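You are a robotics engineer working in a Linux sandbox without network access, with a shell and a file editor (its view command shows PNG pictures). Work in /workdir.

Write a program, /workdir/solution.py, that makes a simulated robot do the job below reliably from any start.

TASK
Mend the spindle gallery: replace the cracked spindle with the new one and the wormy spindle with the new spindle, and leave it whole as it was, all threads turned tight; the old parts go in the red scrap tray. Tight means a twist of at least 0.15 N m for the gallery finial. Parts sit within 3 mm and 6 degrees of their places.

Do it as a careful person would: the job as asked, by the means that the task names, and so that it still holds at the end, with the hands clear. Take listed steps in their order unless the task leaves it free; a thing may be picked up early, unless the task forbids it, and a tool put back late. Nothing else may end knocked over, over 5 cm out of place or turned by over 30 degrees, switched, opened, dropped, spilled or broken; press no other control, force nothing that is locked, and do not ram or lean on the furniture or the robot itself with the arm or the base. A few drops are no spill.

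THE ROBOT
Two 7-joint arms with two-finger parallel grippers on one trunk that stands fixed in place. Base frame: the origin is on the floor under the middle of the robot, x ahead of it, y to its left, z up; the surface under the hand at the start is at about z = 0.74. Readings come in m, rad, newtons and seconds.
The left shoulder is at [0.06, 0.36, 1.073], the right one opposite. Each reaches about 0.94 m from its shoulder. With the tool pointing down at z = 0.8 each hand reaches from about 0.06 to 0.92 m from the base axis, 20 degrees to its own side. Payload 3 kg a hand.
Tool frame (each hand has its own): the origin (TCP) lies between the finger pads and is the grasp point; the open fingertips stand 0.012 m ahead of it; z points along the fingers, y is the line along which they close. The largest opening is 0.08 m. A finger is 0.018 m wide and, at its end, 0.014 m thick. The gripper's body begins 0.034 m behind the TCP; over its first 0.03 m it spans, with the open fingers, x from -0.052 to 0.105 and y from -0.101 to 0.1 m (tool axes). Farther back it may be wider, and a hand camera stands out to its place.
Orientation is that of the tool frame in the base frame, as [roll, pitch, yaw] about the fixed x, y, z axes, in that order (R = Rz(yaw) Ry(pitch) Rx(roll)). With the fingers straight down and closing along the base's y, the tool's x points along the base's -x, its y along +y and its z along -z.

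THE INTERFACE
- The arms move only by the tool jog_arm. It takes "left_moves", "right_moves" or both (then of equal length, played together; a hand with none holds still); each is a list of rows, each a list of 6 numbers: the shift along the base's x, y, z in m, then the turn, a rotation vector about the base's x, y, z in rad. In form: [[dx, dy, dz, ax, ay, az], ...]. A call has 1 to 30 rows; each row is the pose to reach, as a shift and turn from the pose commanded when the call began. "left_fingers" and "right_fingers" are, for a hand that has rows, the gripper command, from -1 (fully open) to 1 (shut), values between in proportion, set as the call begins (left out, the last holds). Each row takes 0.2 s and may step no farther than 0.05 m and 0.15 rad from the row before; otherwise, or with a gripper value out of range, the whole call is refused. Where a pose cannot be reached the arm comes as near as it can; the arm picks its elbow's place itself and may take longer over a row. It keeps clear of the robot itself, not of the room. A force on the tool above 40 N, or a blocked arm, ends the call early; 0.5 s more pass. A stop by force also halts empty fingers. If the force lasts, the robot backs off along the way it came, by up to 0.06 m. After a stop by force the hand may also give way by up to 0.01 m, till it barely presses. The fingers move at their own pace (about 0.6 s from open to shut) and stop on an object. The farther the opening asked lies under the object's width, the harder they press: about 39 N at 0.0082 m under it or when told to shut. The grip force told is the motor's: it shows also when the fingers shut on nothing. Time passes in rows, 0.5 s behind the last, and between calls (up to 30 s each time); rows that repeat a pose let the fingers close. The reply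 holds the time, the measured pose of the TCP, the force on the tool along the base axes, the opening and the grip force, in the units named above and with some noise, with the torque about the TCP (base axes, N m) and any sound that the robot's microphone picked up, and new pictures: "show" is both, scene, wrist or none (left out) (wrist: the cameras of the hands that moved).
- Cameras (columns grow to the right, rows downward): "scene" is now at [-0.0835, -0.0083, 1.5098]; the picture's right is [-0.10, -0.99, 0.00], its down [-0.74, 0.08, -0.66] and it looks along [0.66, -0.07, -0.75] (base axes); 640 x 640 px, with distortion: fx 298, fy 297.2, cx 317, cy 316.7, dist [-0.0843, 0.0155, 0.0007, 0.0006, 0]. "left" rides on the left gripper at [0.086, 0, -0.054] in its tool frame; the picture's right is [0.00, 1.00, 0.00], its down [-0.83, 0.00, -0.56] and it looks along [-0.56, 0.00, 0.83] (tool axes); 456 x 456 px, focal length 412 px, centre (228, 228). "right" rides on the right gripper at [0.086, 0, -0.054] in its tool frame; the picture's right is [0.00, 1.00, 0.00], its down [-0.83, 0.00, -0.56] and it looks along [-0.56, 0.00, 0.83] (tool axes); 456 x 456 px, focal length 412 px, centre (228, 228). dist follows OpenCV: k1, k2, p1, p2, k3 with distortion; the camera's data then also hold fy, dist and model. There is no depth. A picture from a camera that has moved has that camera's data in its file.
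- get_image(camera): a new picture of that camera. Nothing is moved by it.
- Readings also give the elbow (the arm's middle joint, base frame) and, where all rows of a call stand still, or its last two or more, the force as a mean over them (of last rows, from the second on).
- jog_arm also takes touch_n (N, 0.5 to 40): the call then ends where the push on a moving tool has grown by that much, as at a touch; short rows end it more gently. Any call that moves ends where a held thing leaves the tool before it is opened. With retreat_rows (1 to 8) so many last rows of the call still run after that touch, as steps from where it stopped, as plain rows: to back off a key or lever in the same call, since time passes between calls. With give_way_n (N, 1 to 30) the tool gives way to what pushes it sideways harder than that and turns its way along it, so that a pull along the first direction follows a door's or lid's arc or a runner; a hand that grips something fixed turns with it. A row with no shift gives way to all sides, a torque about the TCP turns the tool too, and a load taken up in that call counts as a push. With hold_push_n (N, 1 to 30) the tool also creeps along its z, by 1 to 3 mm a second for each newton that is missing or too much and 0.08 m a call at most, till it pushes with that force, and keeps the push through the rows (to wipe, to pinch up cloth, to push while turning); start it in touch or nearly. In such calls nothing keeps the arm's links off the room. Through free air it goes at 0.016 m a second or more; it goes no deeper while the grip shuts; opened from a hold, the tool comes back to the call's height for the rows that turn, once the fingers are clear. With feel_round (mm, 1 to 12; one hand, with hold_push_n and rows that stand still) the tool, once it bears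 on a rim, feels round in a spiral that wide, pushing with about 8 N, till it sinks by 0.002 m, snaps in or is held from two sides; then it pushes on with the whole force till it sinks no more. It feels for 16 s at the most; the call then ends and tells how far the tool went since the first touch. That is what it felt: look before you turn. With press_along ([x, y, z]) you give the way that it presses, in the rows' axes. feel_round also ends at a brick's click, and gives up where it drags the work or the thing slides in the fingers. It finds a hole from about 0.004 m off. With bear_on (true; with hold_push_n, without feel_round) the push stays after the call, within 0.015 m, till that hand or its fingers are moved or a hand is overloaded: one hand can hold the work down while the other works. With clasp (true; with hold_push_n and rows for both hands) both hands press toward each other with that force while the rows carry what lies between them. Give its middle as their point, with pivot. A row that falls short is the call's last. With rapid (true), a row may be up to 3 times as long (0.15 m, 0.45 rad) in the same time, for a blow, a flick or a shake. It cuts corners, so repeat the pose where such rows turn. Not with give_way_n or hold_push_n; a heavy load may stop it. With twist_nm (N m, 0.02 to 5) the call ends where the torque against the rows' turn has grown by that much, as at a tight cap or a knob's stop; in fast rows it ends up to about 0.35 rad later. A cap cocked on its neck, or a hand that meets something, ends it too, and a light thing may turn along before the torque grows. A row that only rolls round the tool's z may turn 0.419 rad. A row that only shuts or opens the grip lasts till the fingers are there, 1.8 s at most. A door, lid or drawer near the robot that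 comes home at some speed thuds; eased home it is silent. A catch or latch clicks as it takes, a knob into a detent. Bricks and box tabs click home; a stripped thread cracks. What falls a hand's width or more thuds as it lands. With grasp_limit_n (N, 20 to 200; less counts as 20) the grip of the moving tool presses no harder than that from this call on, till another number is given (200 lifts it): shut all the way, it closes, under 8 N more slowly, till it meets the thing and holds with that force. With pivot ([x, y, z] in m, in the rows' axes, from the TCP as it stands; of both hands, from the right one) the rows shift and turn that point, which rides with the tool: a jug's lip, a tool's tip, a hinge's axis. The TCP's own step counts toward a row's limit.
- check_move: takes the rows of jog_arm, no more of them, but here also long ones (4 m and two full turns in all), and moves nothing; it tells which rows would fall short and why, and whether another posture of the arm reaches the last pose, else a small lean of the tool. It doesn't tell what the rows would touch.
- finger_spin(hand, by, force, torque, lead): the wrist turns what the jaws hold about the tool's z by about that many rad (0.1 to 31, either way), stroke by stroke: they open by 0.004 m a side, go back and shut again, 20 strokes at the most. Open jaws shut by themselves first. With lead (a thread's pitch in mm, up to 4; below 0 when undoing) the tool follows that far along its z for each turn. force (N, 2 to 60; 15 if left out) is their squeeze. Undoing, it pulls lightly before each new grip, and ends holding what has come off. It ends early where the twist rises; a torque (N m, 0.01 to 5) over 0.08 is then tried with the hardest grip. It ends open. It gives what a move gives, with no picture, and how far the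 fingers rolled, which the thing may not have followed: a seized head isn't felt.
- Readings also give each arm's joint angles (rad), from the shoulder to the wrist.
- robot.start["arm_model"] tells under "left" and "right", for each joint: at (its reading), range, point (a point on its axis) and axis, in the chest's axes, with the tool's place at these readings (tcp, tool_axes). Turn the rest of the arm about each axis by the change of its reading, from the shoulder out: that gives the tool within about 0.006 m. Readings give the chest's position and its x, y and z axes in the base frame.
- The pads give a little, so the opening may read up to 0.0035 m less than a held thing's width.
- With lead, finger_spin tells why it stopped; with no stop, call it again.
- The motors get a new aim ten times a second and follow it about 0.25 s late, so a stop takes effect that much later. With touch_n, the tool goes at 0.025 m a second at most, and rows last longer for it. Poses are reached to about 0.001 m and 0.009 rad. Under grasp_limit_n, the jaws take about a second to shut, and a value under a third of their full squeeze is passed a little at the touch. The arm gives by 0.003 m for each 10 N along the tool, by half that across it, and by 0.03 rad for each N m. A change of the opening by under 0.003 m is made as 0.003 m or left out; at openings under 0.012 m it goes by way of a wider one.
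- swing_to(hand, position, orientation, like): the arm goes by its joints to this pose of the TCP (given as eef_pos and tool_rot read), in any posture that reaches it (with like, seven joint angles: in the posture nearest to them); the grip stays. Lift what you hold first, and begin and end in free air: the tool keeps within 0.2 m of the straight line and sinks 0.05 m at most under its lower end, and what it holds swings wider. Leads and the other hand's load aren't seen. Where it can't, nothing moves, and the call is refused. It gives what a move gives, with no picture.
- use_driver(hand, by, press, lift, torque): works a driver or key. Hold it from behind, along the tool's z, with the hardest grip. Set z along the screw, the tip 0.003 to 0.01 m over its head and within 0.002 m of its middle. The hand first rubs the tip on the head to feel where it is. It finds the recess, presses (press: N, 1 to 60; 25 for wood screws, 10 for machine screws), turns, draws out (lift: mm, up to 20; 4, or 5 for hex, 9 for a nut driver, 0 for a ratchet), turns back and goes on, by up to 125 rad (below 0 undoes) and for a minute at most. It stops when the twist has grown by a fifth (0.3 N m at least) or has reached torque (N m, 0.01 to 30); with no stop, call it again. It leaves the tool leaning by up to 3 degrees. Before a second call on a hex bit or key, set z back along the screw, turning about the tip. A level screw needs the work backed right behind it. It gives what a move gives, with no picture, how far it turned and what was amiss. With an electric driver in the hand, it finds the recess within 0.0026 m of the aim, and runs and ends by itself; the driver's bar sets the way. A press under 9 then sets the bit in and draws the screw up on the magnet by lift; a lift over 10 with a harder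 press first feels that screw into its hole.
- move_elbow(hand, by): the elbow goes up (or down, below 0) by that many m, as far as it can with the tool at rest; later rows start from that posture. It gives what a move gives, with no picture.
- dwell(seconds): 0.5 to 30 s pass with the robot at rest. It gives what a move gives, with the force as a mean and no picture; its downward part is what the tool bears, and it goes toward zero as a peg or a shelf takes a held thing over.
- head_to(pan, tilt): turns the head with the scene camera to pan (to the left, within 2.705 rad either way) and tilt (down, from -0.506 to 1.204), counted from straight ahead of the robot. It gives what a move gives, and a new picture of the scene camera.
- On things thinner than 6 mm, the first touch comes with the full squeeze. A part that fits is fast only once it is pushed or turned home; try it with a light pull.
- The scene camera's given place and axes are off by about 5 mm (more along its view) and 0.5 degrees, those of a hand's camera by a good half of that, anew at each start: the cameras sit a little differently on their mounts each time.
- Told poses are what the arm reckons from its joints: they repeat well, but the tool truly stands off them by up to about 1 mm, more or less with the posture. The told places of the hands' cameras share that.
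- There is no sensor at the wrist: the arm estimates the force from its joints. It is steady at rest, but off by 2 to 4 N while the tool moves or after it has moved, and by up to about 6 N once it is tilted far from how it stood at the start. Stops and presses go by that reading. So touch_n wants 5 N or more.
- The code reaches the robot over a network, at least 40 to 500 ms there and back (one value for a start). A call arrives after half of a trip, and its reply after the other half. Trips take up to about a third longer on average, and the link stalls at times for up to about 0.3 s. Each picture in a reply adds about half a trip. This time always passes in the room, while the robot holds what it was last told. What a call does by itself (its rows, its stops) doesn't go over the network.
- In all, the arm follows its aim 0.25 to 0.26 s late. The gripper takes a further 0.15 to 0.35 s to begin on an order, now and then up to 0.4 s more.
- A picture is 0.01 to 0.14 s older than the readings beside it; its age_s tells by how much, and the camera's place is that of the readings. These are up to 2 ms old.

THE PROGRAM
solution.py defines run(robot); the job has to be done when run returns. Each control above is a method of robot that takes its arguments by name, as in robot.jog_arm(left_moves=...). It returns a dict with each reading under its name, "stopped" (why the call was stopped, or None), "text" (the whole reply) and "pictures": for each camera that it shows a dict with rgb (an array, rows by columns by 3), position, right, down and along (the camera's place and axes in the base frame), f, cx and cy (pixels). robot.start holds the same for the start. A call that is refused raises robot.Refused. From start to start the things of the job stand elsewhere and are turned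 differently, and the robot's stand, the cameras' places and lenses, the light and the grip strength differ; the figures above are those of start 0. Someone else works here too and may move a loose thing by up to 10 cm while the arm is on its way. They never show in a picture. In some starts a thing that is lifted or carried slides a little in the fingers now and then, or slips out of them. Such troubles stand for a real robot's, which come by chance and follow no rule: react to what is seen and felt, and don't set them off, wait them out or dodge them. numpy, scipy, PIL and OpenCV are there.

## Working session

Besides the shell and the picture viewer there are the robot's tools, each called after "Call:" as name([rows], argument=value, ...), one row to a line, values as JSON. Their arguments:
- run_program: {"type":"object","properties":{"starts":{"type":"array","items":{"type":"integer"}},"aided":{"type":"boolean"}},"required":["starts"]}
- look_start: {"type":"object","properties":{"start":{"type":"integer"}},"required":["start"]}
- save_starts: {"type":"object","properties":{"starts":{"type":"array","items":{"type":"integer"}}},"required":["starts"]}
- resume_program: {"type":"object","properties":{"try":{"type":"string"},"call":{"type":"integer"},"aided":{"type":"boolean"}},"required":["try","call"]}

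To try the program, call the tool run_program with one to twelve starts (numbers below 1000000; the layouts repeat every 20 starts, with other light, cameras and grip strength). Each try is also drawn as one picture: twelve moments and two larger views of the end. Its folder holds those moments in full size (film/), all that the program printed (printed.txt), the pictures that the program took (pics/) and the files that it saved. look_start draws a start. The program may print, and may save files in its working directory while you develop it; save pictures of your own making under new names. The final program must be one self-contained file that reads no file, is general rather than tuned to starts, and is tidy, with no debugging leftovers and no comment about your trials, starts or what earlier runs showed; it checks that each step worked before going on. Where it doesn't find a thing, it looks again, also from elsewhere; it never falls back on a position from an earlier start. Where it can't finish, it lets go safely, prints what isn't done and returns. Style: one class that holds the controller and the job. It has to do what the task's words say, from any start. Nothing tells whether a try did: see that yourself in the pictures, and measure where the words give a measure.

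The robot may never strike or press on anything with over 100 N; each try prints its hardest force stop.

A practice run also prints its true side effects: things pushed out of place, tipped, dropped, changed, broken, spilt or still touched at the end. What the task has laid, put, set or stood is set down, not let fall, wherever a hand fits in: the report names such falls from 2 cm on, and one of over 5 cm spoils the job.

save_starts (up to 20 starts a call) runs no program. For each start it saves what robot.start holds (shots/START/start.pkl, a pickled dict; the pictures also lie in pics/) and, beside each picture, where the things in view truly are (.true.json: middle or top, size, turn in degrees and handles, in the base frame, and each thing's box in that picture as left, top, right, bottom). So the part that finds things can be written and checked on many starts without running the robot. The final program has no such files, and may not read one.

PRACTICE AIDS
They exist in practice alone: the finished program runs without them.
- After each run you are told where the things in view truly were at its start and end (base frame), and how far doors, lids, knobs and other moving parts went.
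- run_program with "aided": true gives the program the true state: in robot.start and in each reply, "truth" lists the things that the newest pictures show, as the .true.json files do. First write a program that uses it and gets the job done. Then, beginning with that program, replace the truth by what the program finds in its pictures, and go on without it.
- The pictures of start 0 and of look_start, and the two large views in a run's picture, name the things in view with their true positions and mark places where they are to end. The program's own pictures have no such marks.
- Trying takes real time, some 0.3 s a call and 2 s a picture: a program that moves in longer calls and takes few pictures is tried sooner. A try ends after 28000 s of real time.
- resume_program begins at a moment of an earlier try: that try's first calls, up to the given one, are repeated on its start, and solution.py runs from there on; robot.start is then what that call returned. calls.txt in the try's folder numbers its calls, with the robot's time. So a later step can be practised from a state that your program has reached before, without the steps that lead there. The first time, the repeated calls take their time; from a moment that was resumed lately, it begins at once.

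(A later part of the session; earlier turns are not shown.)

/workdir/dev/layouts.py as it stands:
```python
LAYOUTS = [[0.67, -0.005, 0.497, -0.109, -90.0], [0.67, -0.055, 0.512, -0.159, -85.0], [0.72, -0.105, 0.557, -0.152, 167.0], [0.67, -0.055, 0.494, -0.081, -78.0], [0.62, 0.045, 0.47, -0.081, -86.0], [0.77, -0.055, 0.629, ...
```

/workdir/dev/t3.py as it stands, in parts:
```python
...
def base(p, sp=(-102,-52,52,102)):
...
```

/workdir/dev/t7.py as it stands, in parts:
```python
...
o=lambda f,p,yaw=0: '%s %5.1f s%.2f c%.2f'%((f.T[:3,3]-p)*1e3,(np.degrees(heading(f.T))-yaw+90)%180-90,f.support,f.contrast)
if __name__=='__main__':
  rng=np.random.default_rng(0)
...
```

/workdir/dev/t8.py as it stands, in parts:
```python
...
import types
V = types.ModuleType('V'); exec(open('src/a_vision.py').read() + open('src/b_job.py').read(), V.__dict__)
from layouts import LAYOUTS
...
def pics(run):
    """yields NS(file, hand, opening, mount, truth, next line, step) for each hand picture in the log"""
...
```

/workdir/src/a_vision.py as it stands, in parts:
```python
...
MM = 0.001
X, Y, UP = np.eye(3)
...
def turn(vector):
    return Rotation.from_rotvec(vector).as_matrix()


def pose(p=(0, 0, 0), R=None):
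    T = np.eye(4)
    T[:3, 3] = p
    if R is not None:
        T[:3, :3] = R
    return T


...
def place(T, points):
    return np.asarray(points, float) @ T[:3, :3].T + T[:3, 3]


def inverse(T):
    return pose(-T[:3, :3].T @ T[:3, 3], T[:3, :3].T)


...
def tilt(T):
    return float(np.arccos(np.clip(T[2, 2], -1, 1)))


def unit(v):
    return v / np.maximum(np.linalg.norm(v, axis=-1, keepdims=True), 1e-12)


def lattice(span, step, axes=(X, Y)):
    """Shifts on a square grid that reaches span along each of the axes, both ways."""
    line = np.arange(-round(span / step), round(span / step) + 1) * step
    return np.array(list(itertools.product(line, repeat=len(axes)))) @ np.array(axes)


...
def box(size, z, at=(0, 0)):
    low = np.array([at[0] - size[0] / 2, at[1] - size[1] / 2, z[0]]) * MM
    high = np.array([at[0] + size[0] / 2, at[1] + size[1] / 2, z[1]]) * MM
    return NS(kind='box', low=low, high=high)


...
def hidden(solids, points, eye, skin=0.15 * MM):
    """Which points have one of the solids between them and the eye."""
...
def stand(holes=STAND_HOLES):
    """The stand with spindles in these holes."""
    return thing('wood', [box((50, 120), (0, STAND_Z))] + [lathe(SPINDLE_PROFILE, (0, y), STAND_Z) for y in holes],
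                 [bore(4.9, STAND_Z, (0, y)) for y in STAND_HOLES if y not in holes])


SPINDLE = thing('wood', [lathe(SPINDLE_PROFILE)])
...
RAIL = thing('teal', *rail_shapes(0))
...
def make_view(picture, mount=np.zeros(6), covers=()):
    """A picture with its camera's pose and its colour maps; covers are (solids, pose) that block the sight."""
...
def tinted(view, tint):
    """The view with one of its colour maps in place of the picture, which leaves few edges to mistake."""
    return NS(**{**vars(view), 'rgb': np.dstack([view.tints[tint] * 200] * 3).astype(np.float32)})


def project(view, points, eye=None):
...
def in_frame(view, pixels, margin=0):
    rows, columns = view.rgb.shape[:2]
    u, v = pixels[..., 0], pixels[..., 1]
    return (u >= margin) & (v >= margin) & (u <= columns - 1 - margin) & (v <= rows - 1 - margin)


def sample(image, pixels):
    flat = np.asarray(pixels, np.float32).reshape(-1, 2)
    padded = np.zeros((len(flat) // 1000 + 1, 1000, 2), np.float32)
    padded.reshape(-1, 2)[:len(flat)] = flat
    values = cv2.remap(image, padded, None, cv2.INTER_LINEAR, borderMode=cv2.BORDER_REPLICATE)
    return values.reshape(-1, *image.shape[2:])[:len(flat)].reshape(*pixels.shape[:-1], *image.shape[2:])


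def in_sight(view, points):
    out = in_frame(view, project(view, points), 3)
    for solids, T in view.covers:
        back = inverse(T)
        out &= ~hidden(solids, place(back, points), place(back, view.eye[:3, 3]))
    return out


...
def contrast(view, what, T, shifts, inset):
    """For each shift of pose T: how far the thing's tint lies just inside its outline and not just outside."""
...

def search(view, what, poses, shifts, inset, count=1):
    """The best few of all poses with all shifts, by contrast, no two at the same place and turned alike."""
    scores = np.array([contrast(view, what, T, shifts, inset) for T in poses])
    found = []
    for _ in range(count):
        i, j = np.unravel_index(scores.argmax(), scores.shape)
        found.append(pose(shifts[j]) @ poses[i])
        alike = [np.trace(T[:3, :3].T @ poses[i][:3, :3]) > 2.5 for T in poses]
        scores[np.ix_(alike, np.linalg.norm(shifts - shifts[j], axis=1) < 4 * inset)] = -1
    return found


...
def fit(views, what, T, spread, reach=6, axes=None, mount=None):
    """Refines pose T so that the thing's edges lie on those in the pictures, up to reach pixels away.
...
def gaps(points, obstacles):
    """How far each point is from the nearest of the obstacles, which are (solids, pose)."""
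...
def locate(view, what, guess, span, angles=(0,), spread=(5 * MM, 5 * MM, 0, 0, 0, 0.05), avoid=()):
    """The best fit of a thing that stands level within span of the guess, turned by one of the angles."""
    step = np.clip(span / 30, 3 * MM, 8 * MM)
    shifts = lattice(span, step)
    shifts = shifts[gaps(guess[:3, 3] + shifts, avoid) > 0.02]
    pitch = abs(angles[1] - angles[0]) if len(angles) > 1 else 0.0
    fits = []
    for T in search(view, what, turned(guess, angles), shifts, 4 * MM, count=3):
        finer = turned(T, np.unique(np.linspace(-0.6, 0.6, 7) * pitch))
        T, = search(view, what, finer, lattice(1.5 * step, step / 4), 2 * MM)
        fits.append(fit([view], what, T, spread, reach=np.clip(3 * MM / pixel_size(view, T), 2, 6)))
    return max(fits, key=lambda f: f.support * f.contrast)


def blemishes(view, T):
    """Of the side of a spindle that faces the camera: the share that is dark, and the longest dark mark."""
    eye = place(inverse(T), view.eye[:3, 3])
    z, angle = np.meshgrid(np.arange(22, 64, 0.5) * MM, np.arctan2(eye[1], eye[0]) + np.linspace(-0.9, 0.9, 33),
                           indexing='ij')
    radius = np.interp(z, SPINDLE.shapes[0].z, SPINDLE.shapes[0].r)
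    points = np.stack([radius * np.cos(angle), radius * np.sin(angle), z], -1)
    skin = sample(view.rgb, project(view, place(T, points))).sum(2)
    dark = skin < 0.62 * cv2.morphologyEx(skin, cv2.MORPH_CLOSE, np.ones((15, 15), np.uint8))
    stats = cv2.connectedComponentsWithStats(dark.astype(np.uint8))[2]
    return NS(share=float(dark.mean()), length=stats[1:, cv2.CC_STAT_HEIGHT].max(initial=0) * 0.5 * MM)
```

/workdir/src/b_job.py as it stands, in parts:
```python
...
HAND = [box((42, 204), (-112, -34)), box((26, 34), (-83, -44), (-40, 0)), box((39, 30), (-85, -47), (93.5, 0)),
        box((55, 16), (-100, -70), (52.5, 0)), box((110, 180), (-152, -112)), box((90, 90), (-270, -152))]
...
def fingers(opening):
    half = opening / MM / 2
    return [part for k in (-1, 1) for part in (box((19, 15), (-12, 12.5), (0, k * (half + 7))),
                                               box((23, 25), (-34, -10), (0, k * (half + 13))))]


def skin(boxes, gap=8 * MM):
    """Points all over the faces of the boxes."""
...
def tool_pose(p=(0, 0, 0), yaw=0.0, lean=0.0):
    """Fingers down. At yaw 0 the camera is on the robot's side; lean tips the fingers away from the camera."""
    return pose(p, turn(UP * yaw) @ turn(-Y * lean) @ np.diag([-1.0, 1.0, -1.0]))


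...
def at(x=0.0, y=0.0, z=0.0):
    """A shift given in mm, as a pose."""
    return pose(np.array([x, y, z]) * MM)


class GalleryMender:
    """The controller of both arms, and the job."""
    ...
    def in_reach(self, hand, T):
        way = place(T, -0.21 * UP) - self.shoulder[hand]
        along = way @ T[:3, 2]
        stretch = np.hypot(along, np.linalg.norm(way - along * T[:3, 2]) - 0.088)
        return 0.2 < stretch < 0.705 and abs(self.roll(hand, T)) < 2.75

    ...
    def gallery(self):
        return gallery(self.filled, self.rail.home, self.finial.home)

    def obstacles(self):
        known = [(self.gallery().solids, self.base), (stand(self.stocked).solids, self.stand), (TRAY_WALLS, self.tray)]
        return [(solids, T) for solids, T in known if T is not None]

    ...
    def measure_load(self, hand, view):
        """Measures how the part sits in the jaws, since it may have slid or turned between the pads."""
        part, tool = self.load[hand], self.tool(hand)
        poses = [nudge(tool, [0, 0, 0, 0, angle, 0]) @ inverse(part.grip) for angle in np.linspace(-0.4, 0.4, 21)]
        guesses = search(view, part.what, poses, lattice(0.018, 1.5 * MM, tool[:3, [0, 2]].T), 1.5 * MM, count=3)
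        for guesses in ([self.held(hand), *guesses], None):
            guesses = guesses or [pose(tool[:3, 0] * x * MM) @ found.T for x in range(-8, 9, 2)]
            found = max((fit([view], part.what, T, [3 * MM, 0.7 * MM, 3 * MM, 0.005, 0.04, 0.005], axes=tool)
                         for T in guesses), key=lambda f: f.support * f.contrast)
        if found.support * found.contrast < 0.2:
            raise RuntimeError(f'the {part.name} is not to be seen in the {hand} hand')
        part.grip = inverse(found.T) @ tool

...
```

View /tmp/m.png

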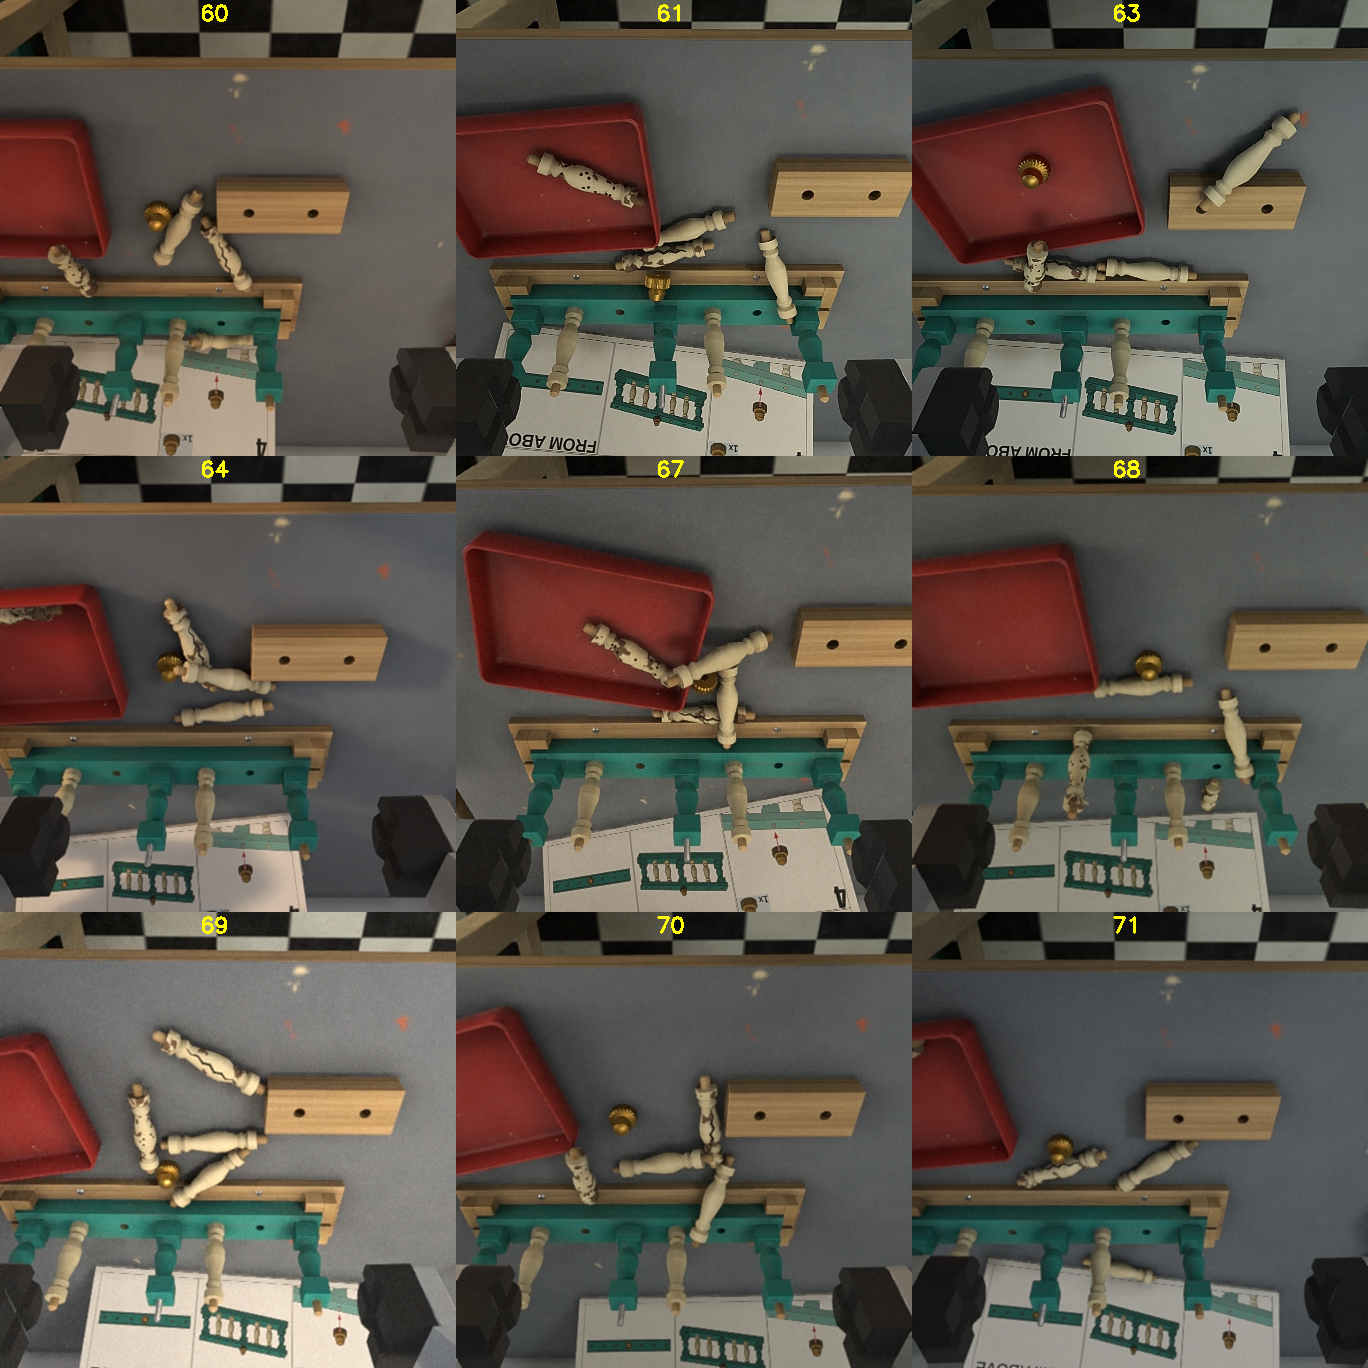

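```bash
cd /workdir && python3 - <<'E'
s=open('src/a_vision.py').read()
def rep(a,b,n=1):
    global s
    assert s.count(a)==n,(a,s.count(a))
    s=s.replace(a,b)
rep('''def search(view, what, poses, shifts, inset, count=1):
    """The best few of all poses with all shifts, by contrast, no two at the same place and turned alike."""
    scores = np.array([contrast(view, what, T, shifts, inset) for T in poses])
''','''def search(views, what, poses, shifts, inset, count=1):
    """The best few of all poses with all shifts, by contrast, no two at the same place and turned alike."""
    scores = np.array([sum(contrast(view, what, T, shifts, inset) for view in views) for T in poses])
''')
rep("scores[np.ix_(alike, np.linalg.norm(shifts - shifts[j], axis=1) < 4 * inset)] = -1","scores[np.ix_(alike, np.linalg.norm(shifts - shifts[j], axis=1) < 4 * inset)] = -np.inf")
rep("for T in search(view, what, turned","for T in search([view], what, turned")
rep("T, = search(view, what, finer","T, = search([view], what, finer")
rep('''def in_sight(view, points):
    out = in_frame(view, project(view, points), 3)
    for solids, T in view.covers:
        back = inverse(T)
        out &= ~hidden(solids, place(back, points), place(back, view.eye[:3, 3]))
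    return out
''','''def behind(view, points, things, skin=0.15 * MM):
    """Which points lie behind one of the things, which are (solids, pose)."""
    out = np.zeros(len(points), bool)
    for solids, T in things:
        out |= hidden(solids, place(inverse(T), points), place(inverse(T), view.eye[:3, 3]), skin)
    return out


def in_sight(view, points):
    return in_frame(view, project(view, points), 3) & ~behind(view, points, view.covers)


def covered(view, things):
    """The view, with these things blocking the sight as well."""
    return NS(**{**vars(view), 'covers': view.covers + list(things)})
''')
rep('''def blemishes(view, T):''','''def strays(views, tint, points, alike):
    """The points that show the tint in two views and lack it in none. Known things alike in tint do not count."""
    def shows(view, points):
        pixels = project(view, points)
        return in_frame(view, pixels) & (sample(view.tints[tint], pixels) > 0.5)

    points = points[sum(shows(view, points) for view in views) >= 2]
    for view in views:
        lacking = np.flatnonzero(~shows(view, points))
        points = np.delete(points, lacking[in_sight(view, points[lacking])], 0)
    votes = sum(shows(view, points) & in_sight(view, points)
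                & ~behind(view, points + 0.3 * unit(points - view.eye[:3, 3]), alike, -2 * MM) for view in views)
    return points[votes >= 2]


def rods(points, length, radius):
    """Yields the middle and direction of straight runs among the points, the fullest first."""
    dice = np.random.default_rng(0)
    while len(points) >= 8:
        a, b = points[dice.integers(len(points), size=(2, 300))]
        off = points - (a + b)[:, None] / 2
        along = (off * unit(b - a)[:, None]).sum(2)
        near = (np.abs(along) < length / 2) & ((off ** 2).sum(2) - along ** 2 < radius ** 2)
        best = near[near.sum(1).argmax()]
        if best.sum() < 8:
            return
        run, points = points[best], points[~best]
        yield run.mean(0), np.linalg.svd(run - run.mean(0), full_matrices=False)[2][0]


def lying(way):
    """The rotation that points z that way and keeps y level, with x pointing downward."""
    return turn(UP * np.arctan2(way[1], way[0])) @ turn(Y * np.arccos(np.clip(way[2], -1, 1)))


def find_fallen(views, what, points):
    """Fits of a thing that lies any way among these points, the best first."""
    body = what.solids[0]
    size, middle = body.high - body.low, (body.high + body.low) / 2
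    fits = []
    for centre, way in itertools.islice(rods(points, size.max(), 0.6 * np.median(size)), 4):
        shifts = lattice(size.max() / 2, 3 * MM, [way])
        if what is RAIL:
            turns = [lying(way) @ turn(UP * roll) @ np.array([Y, UP, X]).T for roll in np.arange(6) * np.pi / 6]
        elif what is SPINDLE:
            turns = [lying(way), lying(-way)]
        else:
            turns = [np.eye(3)] + [turn(UP * yaw) @ lying(X) for yaw in np.arange(12) * np.pi / 6]
            shifts = lattice(6 * MM, 2 * MM, np.eye(3))
        for T in search(views, what, [pose(centre - R @ middle, R) for R in turns], shifts, 2.5 * MM, count=3):
            spread = np.r_[[5 * MM] * 3, [0.15] * 3]
            T = fit([tinted(view, what.tint) for view in views], what, T, spread, 6, T @ pose(middle)).T
            fits.append(fit(views, what, T, spread / 2, 3, T @ pose(middle)))
    return sorted(fits, key=lambda f: -f.support * f.contrast)


def blemishes(view, T):''')
open('src/a_vision.py','w').write(s)
s=open('src/b_job.py').read()
rep("guesses = search(view, part.what","guesses = search([view], part.what")
open('src/b_job.py','w').write(s)
E
cat > dev/t9.py <<'E'
exec(open('dev/t8.py').read())
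import pickle
from multiprocessing import Pool
def load_samples(pat='runs/018_*/samples.pkl'):
    for f in sorted(glob.glob(pat)):
        for i, s in enumerate(pickle.load(open(f, 'rb'))):
            s['id'] = '%s.%d' % (f.split('start')[1].split('/')[0], i); yield V.NS(**s)
def known(s):
    g = V.gallery(s.filled, s.rail_home, s.finial_home)
    teal = g.shapes[:g.tinted]
    return dict(teal=[(teal, s.base)], wood=[([x for x in g.solids if not any(x is t for t in teal)], s.base), (V.stand(s.stocked).solids, s.stand)], red=[(V.TRAY_WALLS, s.tray)], gold=[])
def what_of(s): return V.SPINDLE if 'spindle' in s.name else V.RAIL if 'rail' in s.name else V.FINIAL
def centre(what, T): b = what.solids[0]; return V.place(T, (b.low + b.high) / 2)
def views_of(s):
    k = known(s); return [V.covered(V.make_view(p, s.mount, c), sum(k.values(), [])) for p, c in zip(s.pics, s.covers)]
def one(s):
    t = time.time(); what = what_of(s); k = known(s); views = views_of(s)
    grid = (V.lattice(0.26, 0.005)[:, None] + np.arange(0.005, 0.155, 0.005)[:, None] * V.UP).reshape(-1, 3) + [*s.T[:2, 3], s.table]
    pts = V.strays(views, what.tint, grid, k[what.tint])
    fits = V.find_fallen(views, what, pts)
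    key = 'spindle' if what is V.SPINDLE else s.name
    tr = [o for o in (s.truth or []) + (s.truth_hand or []) if key in o['name'] and 'leaflet' not in o['name'] and 'centre' in o]
    out = []; seen = []
    for f in fits:
        c = centre(what, f.T); o = min(tr, key=lambda o: np.linalg.norm(o['centre'] - c)); e = np.linalg.norm(o['centre'] - c) * 1e3
        tag = '%.2f/%.2f e%.0f t%.0f/%d' % (f.support, f.contrast, e, np.degrees(V.tilt(f.T)), o['tilt'])
        if not any(np.linalg.norm(c - q) < 0.002 and z @ f.T[:3, 2] > 0.95 for q, z in seen): out.append(tag); seen.append((c, f.T[:3, 2]))
    return '%s %-8s n%d %.0fs | %s' % (s.id, s.name[:8], len(pts), time.time() - t, ' | '.join(out[:5])), [(f.T, f.support, f.contrast) for f in fits]
if __name__ == '__main__':
    S = [s for s in load_samples() if re.search(sys.argv[1], s.id + s.name)]
    R = Pool(8).map(one, S)
    for r in R: print(r[0])
    pickle.dump({s.id: r[1] for s, r in zip(S, R)}, open('/tmp/fits_%s.pkl' % re.sub(r'\W', '', sys.argv[1]), 'wb'))
E
nproc; OMP_NUM_THREADS=1 python3 dev/t9.py 'finial'; OMP_NUM_THREADS=1 python3 dev/t9.py rail
```

```text
2
61.0 finial   n94 4s | 0.51/0.49 e3 t87/55 | 0.40/0.44 e7 t92/55 | 0.42/0.40 e6 t93/55
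62.0 finial   n58 4s | 0.76/0.57 e1 t3/0 | 0.40/0.35 e8 t90/0 | 0.42/0.28 e11 t86/0
63.0 finial   n73 4s | 0.86/0.51 e1 t1/0 | 0.49/0.31 e10 t93/0 | 0.51/0.29 e10 t2/0
67.0 finial   n79 5s | 0.44/0.32 e7 t2/115 | 0.45/0.31 e9 t84/115 | 0.45/0.30 e2 t93/115 | 0.18/0.08 e267 t1/115 | 0.15/0.09 e265 t89/115
68.0 finial   n63 4s | 0.80/0.47 e2 t3/0 | 0.48/0.35 e7 t3/0 | 0.46/0.34 e10 t91/0
69.0 finial   n69 4s | 0.78/0.50 e2 t2/0 | 0.50/0.38 e10 t90/0 | 0.43/0.38 e7 t96/0
71.0 finial   n56 4s | 0.85/0.46 e1 t2/0 | 0.40/0.34 e10 t93/0 | 0.33/0.32 e9 t91/0
60.4 top rail n4372 16s | 0.99/0.82 e2 t123/122 | 0.91/0.73 e2 t166/122 | 0.87/0.67 e11 t123/122 | 0.31/0.42 e16 t110/122 | 0.31/0.39 e17 t109/122
61.5 top rail n3931 16s | 0.87/0.73 e1 t175/5 | 0.80/0.64 e2 t12/5 | 0.37/0.68 e16 t42/5 | 0.29/0.31 e172 t96/5 | 0.38/0.23 e23 t109/5
63.5 top rail n2420 13s | 0.97/0.90 e2 t180/0 | 0.50/0.61 e2 t18/0 | 0.33/0.59 e12 t25/0 | 0.32/0.60 e7 t25/0 | 0.46/0.28 e32 t119/0
64.4 top rail n4214 16s | 0.96/0.68 e2 t158/22 | 0.56/0.71 e2 t46/22 | 0.45/0.67 e16 t46/22 | 0.27/0.35 e90 t69/22 | 0.23/0.33 e32 t69/22
67.5 top rail n3093 16s | 0.39/0.62 e7 t27/180 | 0.37/0.57 e7 t27/180 | 0.32/0.59 e13 t27/180 | 0.33/0.32 e11 t81/180 | 0.28/0.29 e32 t81/180
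68.5 top rail n2980 15s | 0.69/0.62 e9 t153/0 | 0.68/0.60 e27 t153/0 | 0.68/0.60 e15 t153/0 | 0.51/0.27 e10 t96/0 | 0.48/0.24 e14 t96/0
69.5 top rail n2708 16s | 0.83/0.78 e2 t180/0 | 0.50/0.76 e8 t43/0 | 0.41/0.76 e16 t43/0 | 0.37/0.26 e44 t97/0 | 0.40/0.22 e62 t98/0
70.4 top rail n1957 13s | 0.89/0.79 e1 t90/90 | 0.65/0.69 e9 t90/90 | 0.65/0.68 e11 t90/90 | 0.59/0.45 e11 t114/90 | 0.52/0.44 e13 t114/90
71.5 top rail n3832 6s | 0.82/0.76 e3 t128/0 | 0.79/0.75 e21 t131/0 | 0.71/0.60 e12 t164/0 | 0.70/0.51 e43 t164/0 | 0.66/0.53 e23 t164/0
```

```bash
cd /workdir && python3 - <<'E'
s=open('src/a_vision.py').read()
a=s.index("def find_fallen"); b=s.index("def blemishes")
s=s[:a]+'''def find_fallen(views, what, points):
    """Fits of a thing that lies any way among these points, the best first."""
    body = what.solids[0]
    size, middle = body.high - body.low, (body.high + body.low) / 2
    maps, spread, fits = [tinted(view, what.tint) for view in views], np.repeat([5 * MM, 0.15], 3), []
    for centre, way in itertools.islice(rods(points, size.max(), 0.6 * np.median(size)), 4):
        along = lattice(size.max() / 2, size.max() / 40, [way])
        shifts = (along[:, None] + lattice(0.3 * np.median(size), 3 * MM, lying(way).T[:2])).reshape(-1, 3)
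        if what is RAIL:
            turns = [[lying(way) @ turn(UP * roll) @ np.array([Y, UP, X]).T] for roll in np.arange(6) * np.pi / 6]
        elif what is SPINDLE:
            turns = [[lying(way)], [lying(-way)]]
        else:
            turns = [[turn(UP * yaw) @ turn(Y * tip) for yaw in np.arange(12 if tip else 1) * np.pi / 6]
                     for tip in (0.0, 0.8, 1.5, 2.0)]
            shifts = lattice(6 * MM, 2 * MM, np.eye(3))
        for choice in turns:
            T, = search(views, what, [pose(centre - R @ middle, R) for R in choice], shifts, 2.5 * MM)
            T = fit(maps, what, T, spread, 8, T @ pose(middle)).T
            fits.append(fit(views, what, T, spread / 2, 4, T @ pose(middle)))
    return sorted(fits, key=lambda f: -f.support * f.contrast)


'''+s[b:]
open('src/a_vision.py','w').write(s)
E
sed -i 's/Pool(8)/Pool(2)/' dev/t9.py; export OMP_NUM_THREADS=1 OPENBLAS_NUM_THREADS=1; python3 dev/t9.py 'finial' | cut -c1-110; python3 dev/t9.py rail | cut -c1-110; python3 dev/t9.py spindle
```

```text
61.0 finial   n94 1s | 0.63/0.64 e3 t53/55 | 0.52/0.46 e4 t85/55 | 0.49/0.39 e9 t2/55 | 0.45/0.41 e5 t120/55
62.0 finial   n58 1s | 0.77/0.57 e1 t3/0 | 0.44/0.47 e11 t112/0 | 0.46/0.34 e5 t43/0 | 0.44/0.35 e9 t88/0
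63.0 finial   n73 1s | 0.85/0.51 e1 t1/0 | 0.57/0.44 e6 t46/0 | 0.49/0.43 e13 t122/0 | 0.50/0.36 e10 t87/0
67.0 finial   n79 2s | 0.79/0.40 e1 t119/115 | 0.58/0.31 e9 t46/115 | 0.45/0.33 e9 t83/115 | 0.44/0.32 e7 t2/1
68.0 finial   n63 1s | 0.81/0.47 e2 t3/0 | 0.45/0.39 e12 t112/0 | 0.47/0.33 e10 t90/0 | 0.41/0.33 e5 t47/0
69.0 finial   n69 1s | 0.78/0.50 e2 t2/0 | 0.61/0.47 e12 t115/0 | 0.41/0.36 e4 t45/0 | 0.40/0.29 e9 t88/0
71.0 finial   n56 1s | 0.85/0.46 e1 t2/0 | 0.62/0.33 e8 t45/0 | 0.49/0.39 e13 t113/0 | 0.40/0.31 e9 t89/0
60.4 top rail n4372 7s | 0.99/0.82 e2 t123/122 | 0.99/0.81 e2 t58/122 | 0.91/0.74 e2 t165/122 | 0.54/0.74 e3 t
61.5 top rail n3931 8s | 0.87/0.73 e1 t175/5 | 0.85/0.64 e1 t9/5 | 0.77/0.65 e69 t175/5 | 0.65/0.66 e8 t153/5 
63.5 top rail n2420 6s | 0.97/0.90 e2 t180/0 | 0.94/0.91 e2 t0/0 | 0.52/0.56 e10 t135/0 | 0.45/0.36 e13 t108/0
64.4 top rail n4214 8s | 0.96/0.68 e2 t158/22 | 0.78/0.55 e40 t158/22 | 0.68/0.59 e10 t146/22 | 0.55/0.64 e7 t
67.5 top rail n3093 8s | 1.00/0.70 e2 t179/180 | 0.96/0.69 e2 t1/180 | 0.86/0.61 e73 t179/180 | 0.70/0.74 e4 t
68.5 top rail n2980 9s | 0.97/0.81 e1 t177/0 | 0.86/0.76 e1 t11/0 | 0.75/0.76 e14 t137/0 | 0.81/0.67 e8 t174/0
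69.5 top rail n2708 8s | 0.83/0.78 e2 t180/0 | 0.68/0.69 e8 t153/0 | 0.49/0.75 e7 t43/0 | 0.44/0.78 e9 t36/0 |
70.4 top rail n1957 9s | 0.89/0.79 e1 t90/90 | 0.66/0.69 e9 t90/90 | 0.64/0.64 e70 t90/90 | 0.60/0.50 e9 t161/
71.5 top rail n3832 8s | 0.98/0.87 e1 t0/0 | 0.91/0.82 e1 t133/0 | 0.82/0.76 e33 t130/0 | 0.65/0.60 e6 t164/0 
60.0 cracked  n420 4s | 0.85/0.38 e1 t94/94 | 0.68/0.40 e1 t85/94 | 0.45/0.17 e107 t99/0 | 0.36/0.11 e105 t83/0 | 0.27/0.14 e120 t132/0
60.1 new spin n511 4s | 0.80/0.44 e1 t94/94 | 0.61/0.43 e1 t85/94 | 0.37/0.24 e29 t55/117 | 0.32/0.24 e33 t127/117 | 0.39/0.17 e130 t120/0
60.2 wormy sp n741 4s | 0.81/0.44 e2 t94/94 | 0.81/0.43 e0 t70/71 | 0.66/0.41 e0 t110/71 | 0.56/0.40 e1 t85/94 | 0.32/0.24 e212 t102/0
60.3 new spin n1253 5s | 0.88/0.51 e1 t91/91 | 0.83/0.43 e0 t71/71 | 0.66/0.48 e1 t88/91 | 0.84/0.35 e1 t94/94 | 0.64/0.38 e1 t110/71
61.1 cracked  n655 4s | 0.78/0.60 e2 t91/91 | 0.69/0.54 e2 t89/91 | 0.57/0.41 e10 t100/91 | 0.52/0.35 e15 t74/91 | 0.45/0.39 e220 t89/0
61.2 new spin n545 4s | 0.90/0.66 e1 t65/65 | 0.78/0.67 e2 t91/91 | 0.63/0.59 e1 t115/65 | 0.63/0.56 e2 t88/91 | 0.37/0.23 e177 t49/0
61.3 wormy sp n1737 4s | 0.80/0.79 e3 t92/91 | 0.78/0.56 e2 t91/91 | 0.65/0.67 e3 t88/91 | 0.68/0.49 e1 t88/91 | 0.51/0.29 e33 t127/65
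61.4 new spin n1142 5s | 0.80/0.75 e1 t92/91 | 0.66/0.65 e2 t88/91 | 0.52/0.41 e11 t103/91 | 0.46/0.36 e16 t72/91 | 0.48/0.14 e17 t88/91
63.1 cracked  n288 3s | 0.77/0.81 e1 t91/91 | 0.73/0.71 e1 t88/91 | 0.49/0.43 e6 t95/91 | 0.53/0.38 e13 t75/91
63.2 new spin n503 5s | 0.78/0.82 e1 t91/91 | 0.90/0.58 e1 t108/107 | 0.71/0.72 e1 t88/91 | 0.64/0.47 e1 t72/107
63.3 wormy sp n787 4s | 0.68/0.65 e1 t91/91 | 0.84/0.44 e1 t71/71 | 0.74/0.44 e1 t109/71 | 0.46/0.27 e10 t102/91 | 0.37/0.34 e255 t88/0
63.4 new spin n1490 5s | 0.89/0.55 e1 t107/107 | 0.87/0.47 e2 t91/91 | 0.63/0.45 e1 t72/107 | 0.66/0.39 e2 t89/91 | 0.35/0.21 e29 t91/91
64.0 cracked  n289 2s | 0.90/0.61 e2 t91/91 | 0.69/0.58 e1 t89/91 | 0.37/0.21 e204 t48/0 | 0.32/0.19 e204 t134/0
64.1 new spin n631 4s | 0.86/0.60 e1 t91/91 | 0.90/0.54 e2 t91/91 | 0.69/0.51 e2 t89/91 | 0.63/0.54 e1 t88/91 | 0.38/0.16 e213 t39/0
64.2 wormy sp n1214 4s | 0.81/0.74 e1 t91/91 | 0.83/0.67 e1 t91/91 | 0.86/0.54 e2 t91/91 | 0.65/0.65 e1 t89/91 | 0.66/0.59 e1 t88/91
64.3 new spin n1581 5s | 0.89/0.73 e2 t91/91 | 0.85/0.70 e1 t91/91 | 0.78/0.60 e1 t89/91 | 0.68/0.64 e1 t88/91 | 0.90/0.38 e1 t76/76
67.1 cracked  n581 5s | 0.83/0.64 e1 t91/91 | 0.67/0.54 e1 t88/91 | 0.42/0.26 e22 t79/91 | 0.40/0.24 e26 t91/91 | 0.41/0.22 e32 t45/91
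67.2 new spin n771 5s | 0.92/0.44 e2 t78/78 | 0.70/0.43 e1 t91/91 | 0.58/0.37 e1 t89/91 | 0.50/0.33 e7 t109/78 | 0.47/0.18 e29 t57/91
67.3 wormy sp n1510 4s | 0.81/0.66 e2 t91/91 | 0.90/0.49 e2 t78/78 | 0.64/0.59 e2 t88/91 | 0.67/0.43 e2 t102/78 | 0.48/0.32 e221 t89/0
67.4 new spin n1563 5s | 0.83/0.67 e1 t91/91 | 0.91/0.50 e1 t62/62 | 0.70/0.55 e2 t89/91 | 0.70/0.47 e1 t118/62 | 0.70/0.40 e1 t91/91
68.1 cracked  n268 4s | 0.69/0.56 e2 t115/113 | 0.47/0.40 e6 t59/113 | 0.35/0.21 e8 t31/113 | 0.40/0.15 e15 t155/113 | 0.34/0.16 e95 t37/113
68.2 new spin n508 4s | 0.94/0.56 e2 t63/62 | 0.80/0.62 e2 t109/109 | 0.64/0.50 e2 t71/109 | 0.53/0.45 e4 t121/62 | 0.41/0.27 e220 t49/0
68.3 wormy sp n526 4s | 0.94/0.57 e3 t62/62 | 0.70/0.57 e2 t108/109 | 0.65/0.57 e3 t117/62 | 0.69/0.48 e3 t71/109 | 0.57/0.32 e24 t99/109
68.4 new spin n725 4s | 0.86/0.64 e3 t91/91 | 0.74/0.61 e2 t109/109 | 0.70/0.56 e2 t71/109 | 0.65/0.59 e3 t89/91 | 0.38/0.24 e42 t50/109
69.1 cracked  n267 4s | 0.81/0.76 e2 t91/91 | 0.61/0.69 e2 t88/91 | 0.28/0.08 e49 t89/91 | 0.26/0.01 e54 t93/91
69.2 new spin n545 5s | 0.83/0.65 e2 t91/91 | 0.65/0.61 e2 t88/91 | 0.79/0.43 e2 t82/82 | 0.56/0.38 e2 t98/82 | 0.42/0.24 e7 t109/82
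69.3 wormy sp n1159 5s | 0.82/0.59 e2 t91/91 | 0.75/0.61 e2 t91/91 | 0.63/0.54 e2 t89/91 | 0.81/0.41 e2 t82/82 | 0.63/0.54 e2 t88/91
69.4 new spin n1297 5s | 0.84/0.67 e2 t91/91 | 0.80/0.63 e2 t91/91 | 0.61/0.59 e2 t88/91 | 0.61/0.58 e3 t89/91 | 0.86/0.34 e2 t82/81
70.0 cracked  n403 5s | 0.81/0.60 e2 t91/91 | 0.72/0.53 e2 t88/91 | 0.32/0.22 e16 t177/91 | 0.36/0.19 e17 t5/91 | 0.38/0.13 e34 t179/91
70.1 new spin n455 5s | 0.85/0.53 e2 t91/91 | 0.47/0.24 e10 t92/91 | 0.44/0.20 e5 t55/62 | 0.42/0.20 e7 t125/62 | 0.32/0.16 e38 t146/91
70.2 wormy sp n657 4s | 0.90/0.58 e2 t63/62 | 0.85/0.49 e3 t73/72 | 0.88/0.47 e3 t91/91 | 0.67/0.54 e2 t117/62 | 0.69/0.44 e3 t108/72
70.3 new spin n1054 5s | 0.88/0.50 e2 t97/98 | 0.80/0.46 e2 t72/72 | 0.81/0.42 e2 t91/90 | 0.63/0.47 e2 t82/98 | 0.63/0.42 e2 t89/90
71.1 cracked  n297 3s | 0.73/0.71 e1 t91/91 | 0.65/0.63 e1 t88/91
71.2 new spin n738 4s | 0.74/0.78 e1 t91/91 | 0.82/0.60 e2 t91/91 | 0.66/0.65 e1 t88/91 | 0.62/0.58 e2 t88/91 | 0.33/0.30 e204 t49/91
71.3 wormy sp n862 4s | 0.84/0.70 e2 t91/91 | 0.72/0.71 e1 t91/91 | 0.61/0.65 e1 t88/91 | 0.59/0.60 e2 t89/91 | 0.41/0.34 e13 t68/91
71.4 new spin n1168 4s | 0.86/0.57 e2 t91/91 | 0.67/0.69 e1 t91/91 | 0.72/0.59 e2 t91/91 | 0.63/0.62 e1 t88/91 | 0.70/0.47 e3 t91/91
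```

```bash
cd /workdir && cat > /tmp/s.py <<'E'
exec(open('dev/t9.py').read().split("if __name__")[0])
ims=[]
for s in load_samples():
    if 'rail' in s.name:
        im=np.clip(np.asarray(s.pics[0]['rgb'])[::-1,::-1,::-1]*1.4,0,255).astype('uint8').copy()
        cv2.putText(im,s.id+' y%.0f'%((s.T[1,3]-s.base[1,3])*1e3),(150,20),0,0.7,(0,255,255),2); ims.append(im)
grid(ims,'/tmp/m.png',3)
E
python3 /tmp/s.py
```

```text
(no output)
```

View /tmp/m.png

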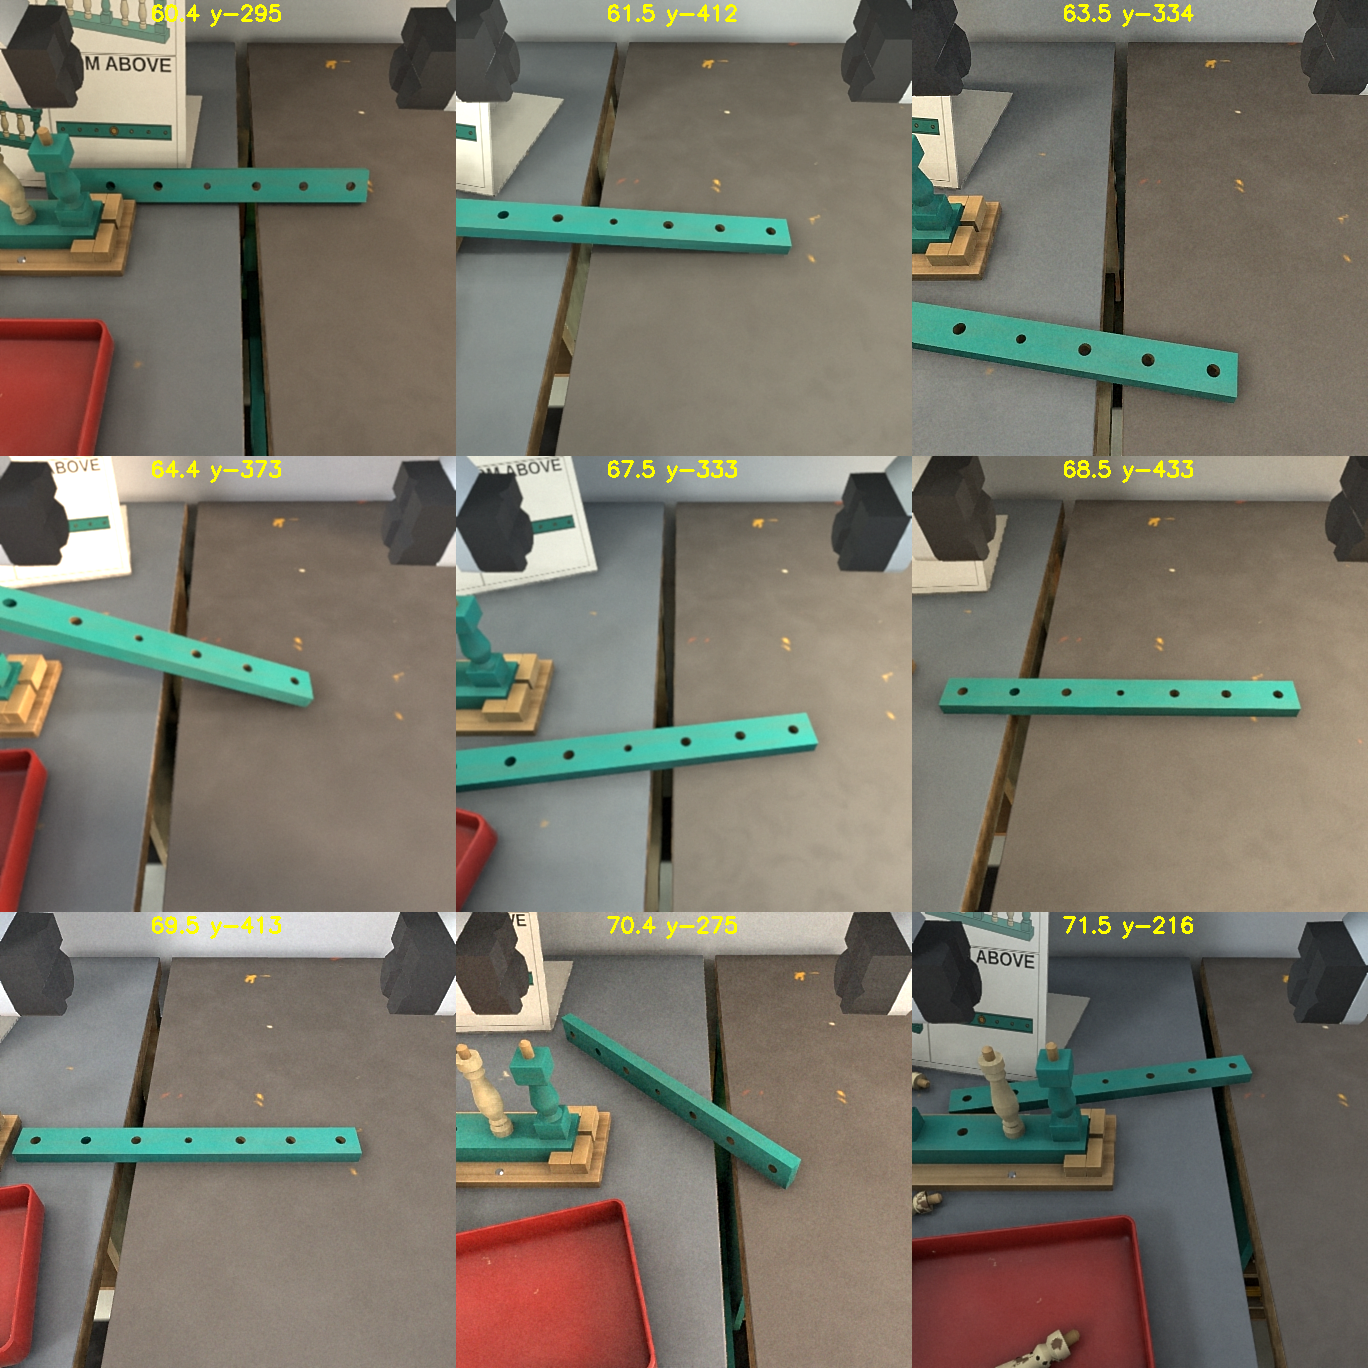

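```bash
cd /workdir && cat > dev/t10.py <<'E'
exec(open('dev/t9.py').read().split("if __name__")[0])
import itertools
def job_of(s):
    j = V.GalleryMender.__new__(V.GalleryMender)
    j.shoulder, j.base, j.stand, j.tray, j.table, j.filled, j.stocked = s.shoulder, s.base, s.stand, s.tray, s.table, s.filled, s.stocked
    j.rail = V.NS(home=s.rail_home, T=None); j.finial = V.NS(home=s.finial_home, T=None); j.load = dict(left=None, right=None); j.scrap = []
    return j
def true_fits():
    F = {}
    for k in ('finial', 'rail', 'spindle'): F.update(pickle.load(open('/tmp/fits_%s.pkl' % k, 'rb')))
    seen = {}
    for s in load_samples():
        what = what_of(s); old = seen.setdefault(s.id[:2] + what.tint, [])
        for T, su, c in F[s.id]:
            if su > 0.6 and (what is not V.SPINDLE or su > 0.68) and all(np.linalg.norm(centre(what, T) - q) > 0.012 for q in old):
                old.append(centre(what, T)); yield s, T; break
def options(j, hand, T, what):
    out = []
    R0 = V.pose(T[:3, 3], V.lying(T[:3, 2]))
    holds = (83, 37, 4) if what is V.SPINDLE else (6,)
    for z, lean, spin, back in itertools.product(holds, np.arange(-11, 12) * 0.2, np.arange(24) * np.pi / 12, (0, 3, 6, 9)):
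        G = R0 @ V.pose(R=V.turn(V.UP * spin)) @ V.tool_pose([0, 0, z * MM], 0, lean) @ V.at(z=-back)
        if G[2, 2] > -0.66 or abs(G[2, 1]) > 0.3 or not j.in_reach(hand, G): continue
        tips = V.place(G, V.skin(V.fingers(0.032), 5 * MM)); body = V.place(G, V.HAND_SKIN)
        if tips[:, 2].min() < j.table + 0.5 * MM or body[:, 2].min() < j.table + 3 * MM: continue
        if V.gaps(tips, j.obstacles()).min() < 0.5 * MM: continue
        if V.gaps(body, j.obstacles()).min() < 3 * MM: continue
        out.append((z, round(lean, 1), back))
    return out
if __name__ == '__main__':
  if len(sys.argv) > 1: V.HAND_SKIN = V.skin(V.HAND[:4] + [V.box((90, 90), (-270, -112))])
  for s, T in true_fits():
    what = what_of(s)
    if what is not V.SPINDLE: continue
    j = job_of(s); o = options(j, s.hand, T, what)
    L = V.inverse(s.base) @ T
    good = [x for x in o if x[0] == 83 and 0 < x[1] <= 1.05]
    print(s.id, s.name[:7], 'foot', (L[:3, 3] * 1e3).round(), 'top', (V.place(L, [0, 0, 0.088]) * 1e3).round(), len(o), 'holds', sorted({x[0] for x in o}), 'direct', min([x[1] for x in good], default=None))
E
python3 dev/t10.py > /tmp/a.txt & python3 dev/t10.py x > /tmp/b.txt; wait; paste -d'|' /tmp/a.txt <(sed -E 's/.*\] ([0-9]+) holds/\1/' /tmp/b.txt)
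```

```text
60.0 cracked foot [-48. 126.   5.] top [-128.   88.   -2.] 0 holds [] direct None|0 [] direct None
60.2 wormy s foot [-43. -47.   7.] top [-125.  -51.   37.] 193 holds [4, 37, 83] direct 0.4|207 [4, 37, 83] direct 0.4
60.3 new spi foot [-160.   76.   -0.] top [-81.  37.  -2.] 20 holds [37, 83] direct None|22 [37, 83] direct None
61.1 cracked foot [-54. -44.   0.] top [-94.  35.  -1.] 0 holds [] direct None|0 [] direct None
61.2 new spi foot [-89. 105.  -3.] top [-14. 132.  35.] 4 holds [37] direct None|12 [4, 37] direct None
61.3 wormy s foot [-184. -104.    5.] top [-144.  -26.    2.] 28 holds [4, 37] direct None|28 [4, 37] direct None
63.1 cracked foot [-96.  36.  -1.] top [-71. -49.  -2.] 0 holds [] direct None|0 [] direct None
63.2 new spi foot [-175.  137.   24.] top [-233.  197.   -3.] 16 holds [37, 83] direct None|16 [37, 83] direct None
63.3 wormy s foot [-46. -46.   8.] top [-125.  -19.   36.] 118 holds [4, 37, 83] direct 0.4|127 [4, 37, 83] direct 0.4
63.4 new spi foot [-55. 127.  -0.] top [-65.  39.  -2.] 0 holds [] direct None|0 [] direct None
64.0 cracked foot [-119.   55.   -0.] top [-199.   20.   -2.] 22 holds [37, 83] direct None|26 [37, 83] direct None
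64.1 new spi foot [-113.  107.   -0.] top [-88.  23.  -3.] 0 holds [] direct None|0 [] direct None
64.2 wormy s foot [-206.  -80.    3.] top [-200. -168.    2.] 0 holds [] direct None|0 [] direct None
64.3 new spi foot [-85. 113.  -1.] top [-67.  26.  -3.] 0 holds [] direct None|3 [37] direct None
67.1 cracked foot [-68.  66.  -2.] top [-67. -22.  -4.] 0 holds [] direct None|0 [] direct None
67.2 new spi foot [-124.   38.   -3.] top [-38.  42.  15.] 8 holds [37, 83] direct None|11 [37, 83] direct None
67.3 wormy s foot [-166.  -82.    3.] top [-110.  -14.    1.] 30 holds [4, 37] direct None|30 [4, 37] direct None
67.4 new spi foot [-152.   68.   -4.] top [-141.   -8.   37.] 94 holds [4, 37, 83] direct 0.4|94 [4, 37, 83] direct 0.4
68.1 cracked foot [ 28. 106.  32.] top [107. 108.  -5.] 73 holds [4, 37, 83] direct None|81 [4, 37, 83] direct None
68.2 new spi foot [-81. 110.  -3.] top [ -6. 133.  37.] 1 holds [4] direct None|10 [4, 37] direct None
68.4 new spi foot [-105.   61.   -0.] top [-96. -26.  -2.] 0 holds [] direct None|0 [] direct None
69.1 cracked foot [-110.   56.    0.] top [-176.   -2.   -2.] 40 holds [4, 37, 83] direct None|44 [4, 37, 83] direct None
69.2 new spi foot [-97.  73.  -1.] top [-41.   7.  11.] 14 holds [4, 37] direct None|17 [4, 37] direct None
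69.3 wormy s foot [-76. -15.   0.] top [-164.  -16.   -1.] 42 holds [4, 37, 83] direct None|43 [4, 37, 83] direct None
69.4 new spi foot [-174.   90.    0.] top [-218.   14.   -1.] 79 holds [4, 37, 83] direct 1.0|79 [4, 37, 83] direct 1.0
70.0 cracked foot [-86.  83.  -0.] top [-174.   86.   -2.] 3 holds [4] direct None|5 [4] direct None
70.2 wormy s foot [-78. 104.  -2.] top [-5. 76. 38.] 6 holds [4, 37] direct None|12 [4, 37] direct None
70.3 new spi foot [-98.  79.   9.] top [-73.  -4.  -2.] 14 holds [4] direct None|17 [4] direct None
71.1 cracked foot [-94.  50.  -1.] top [-59. -30.  -3.] 0 holds [] direct None|0 [] direct None
71.2 new spi foot [97. 30. -0.] top [135. 109.  -2.] 0 holds [] direct None|0 [] direct None
71.3 wormy s foot [-226.  -92.    3.] top [-178. -166.    2.] 8 holds [83] direct None|8 [83] direct None
71.4 new spi foot [-110.  144.   -1.] top [-52.  78.  -2.] 1 holds [37] direct None|1 [37] direct None
```

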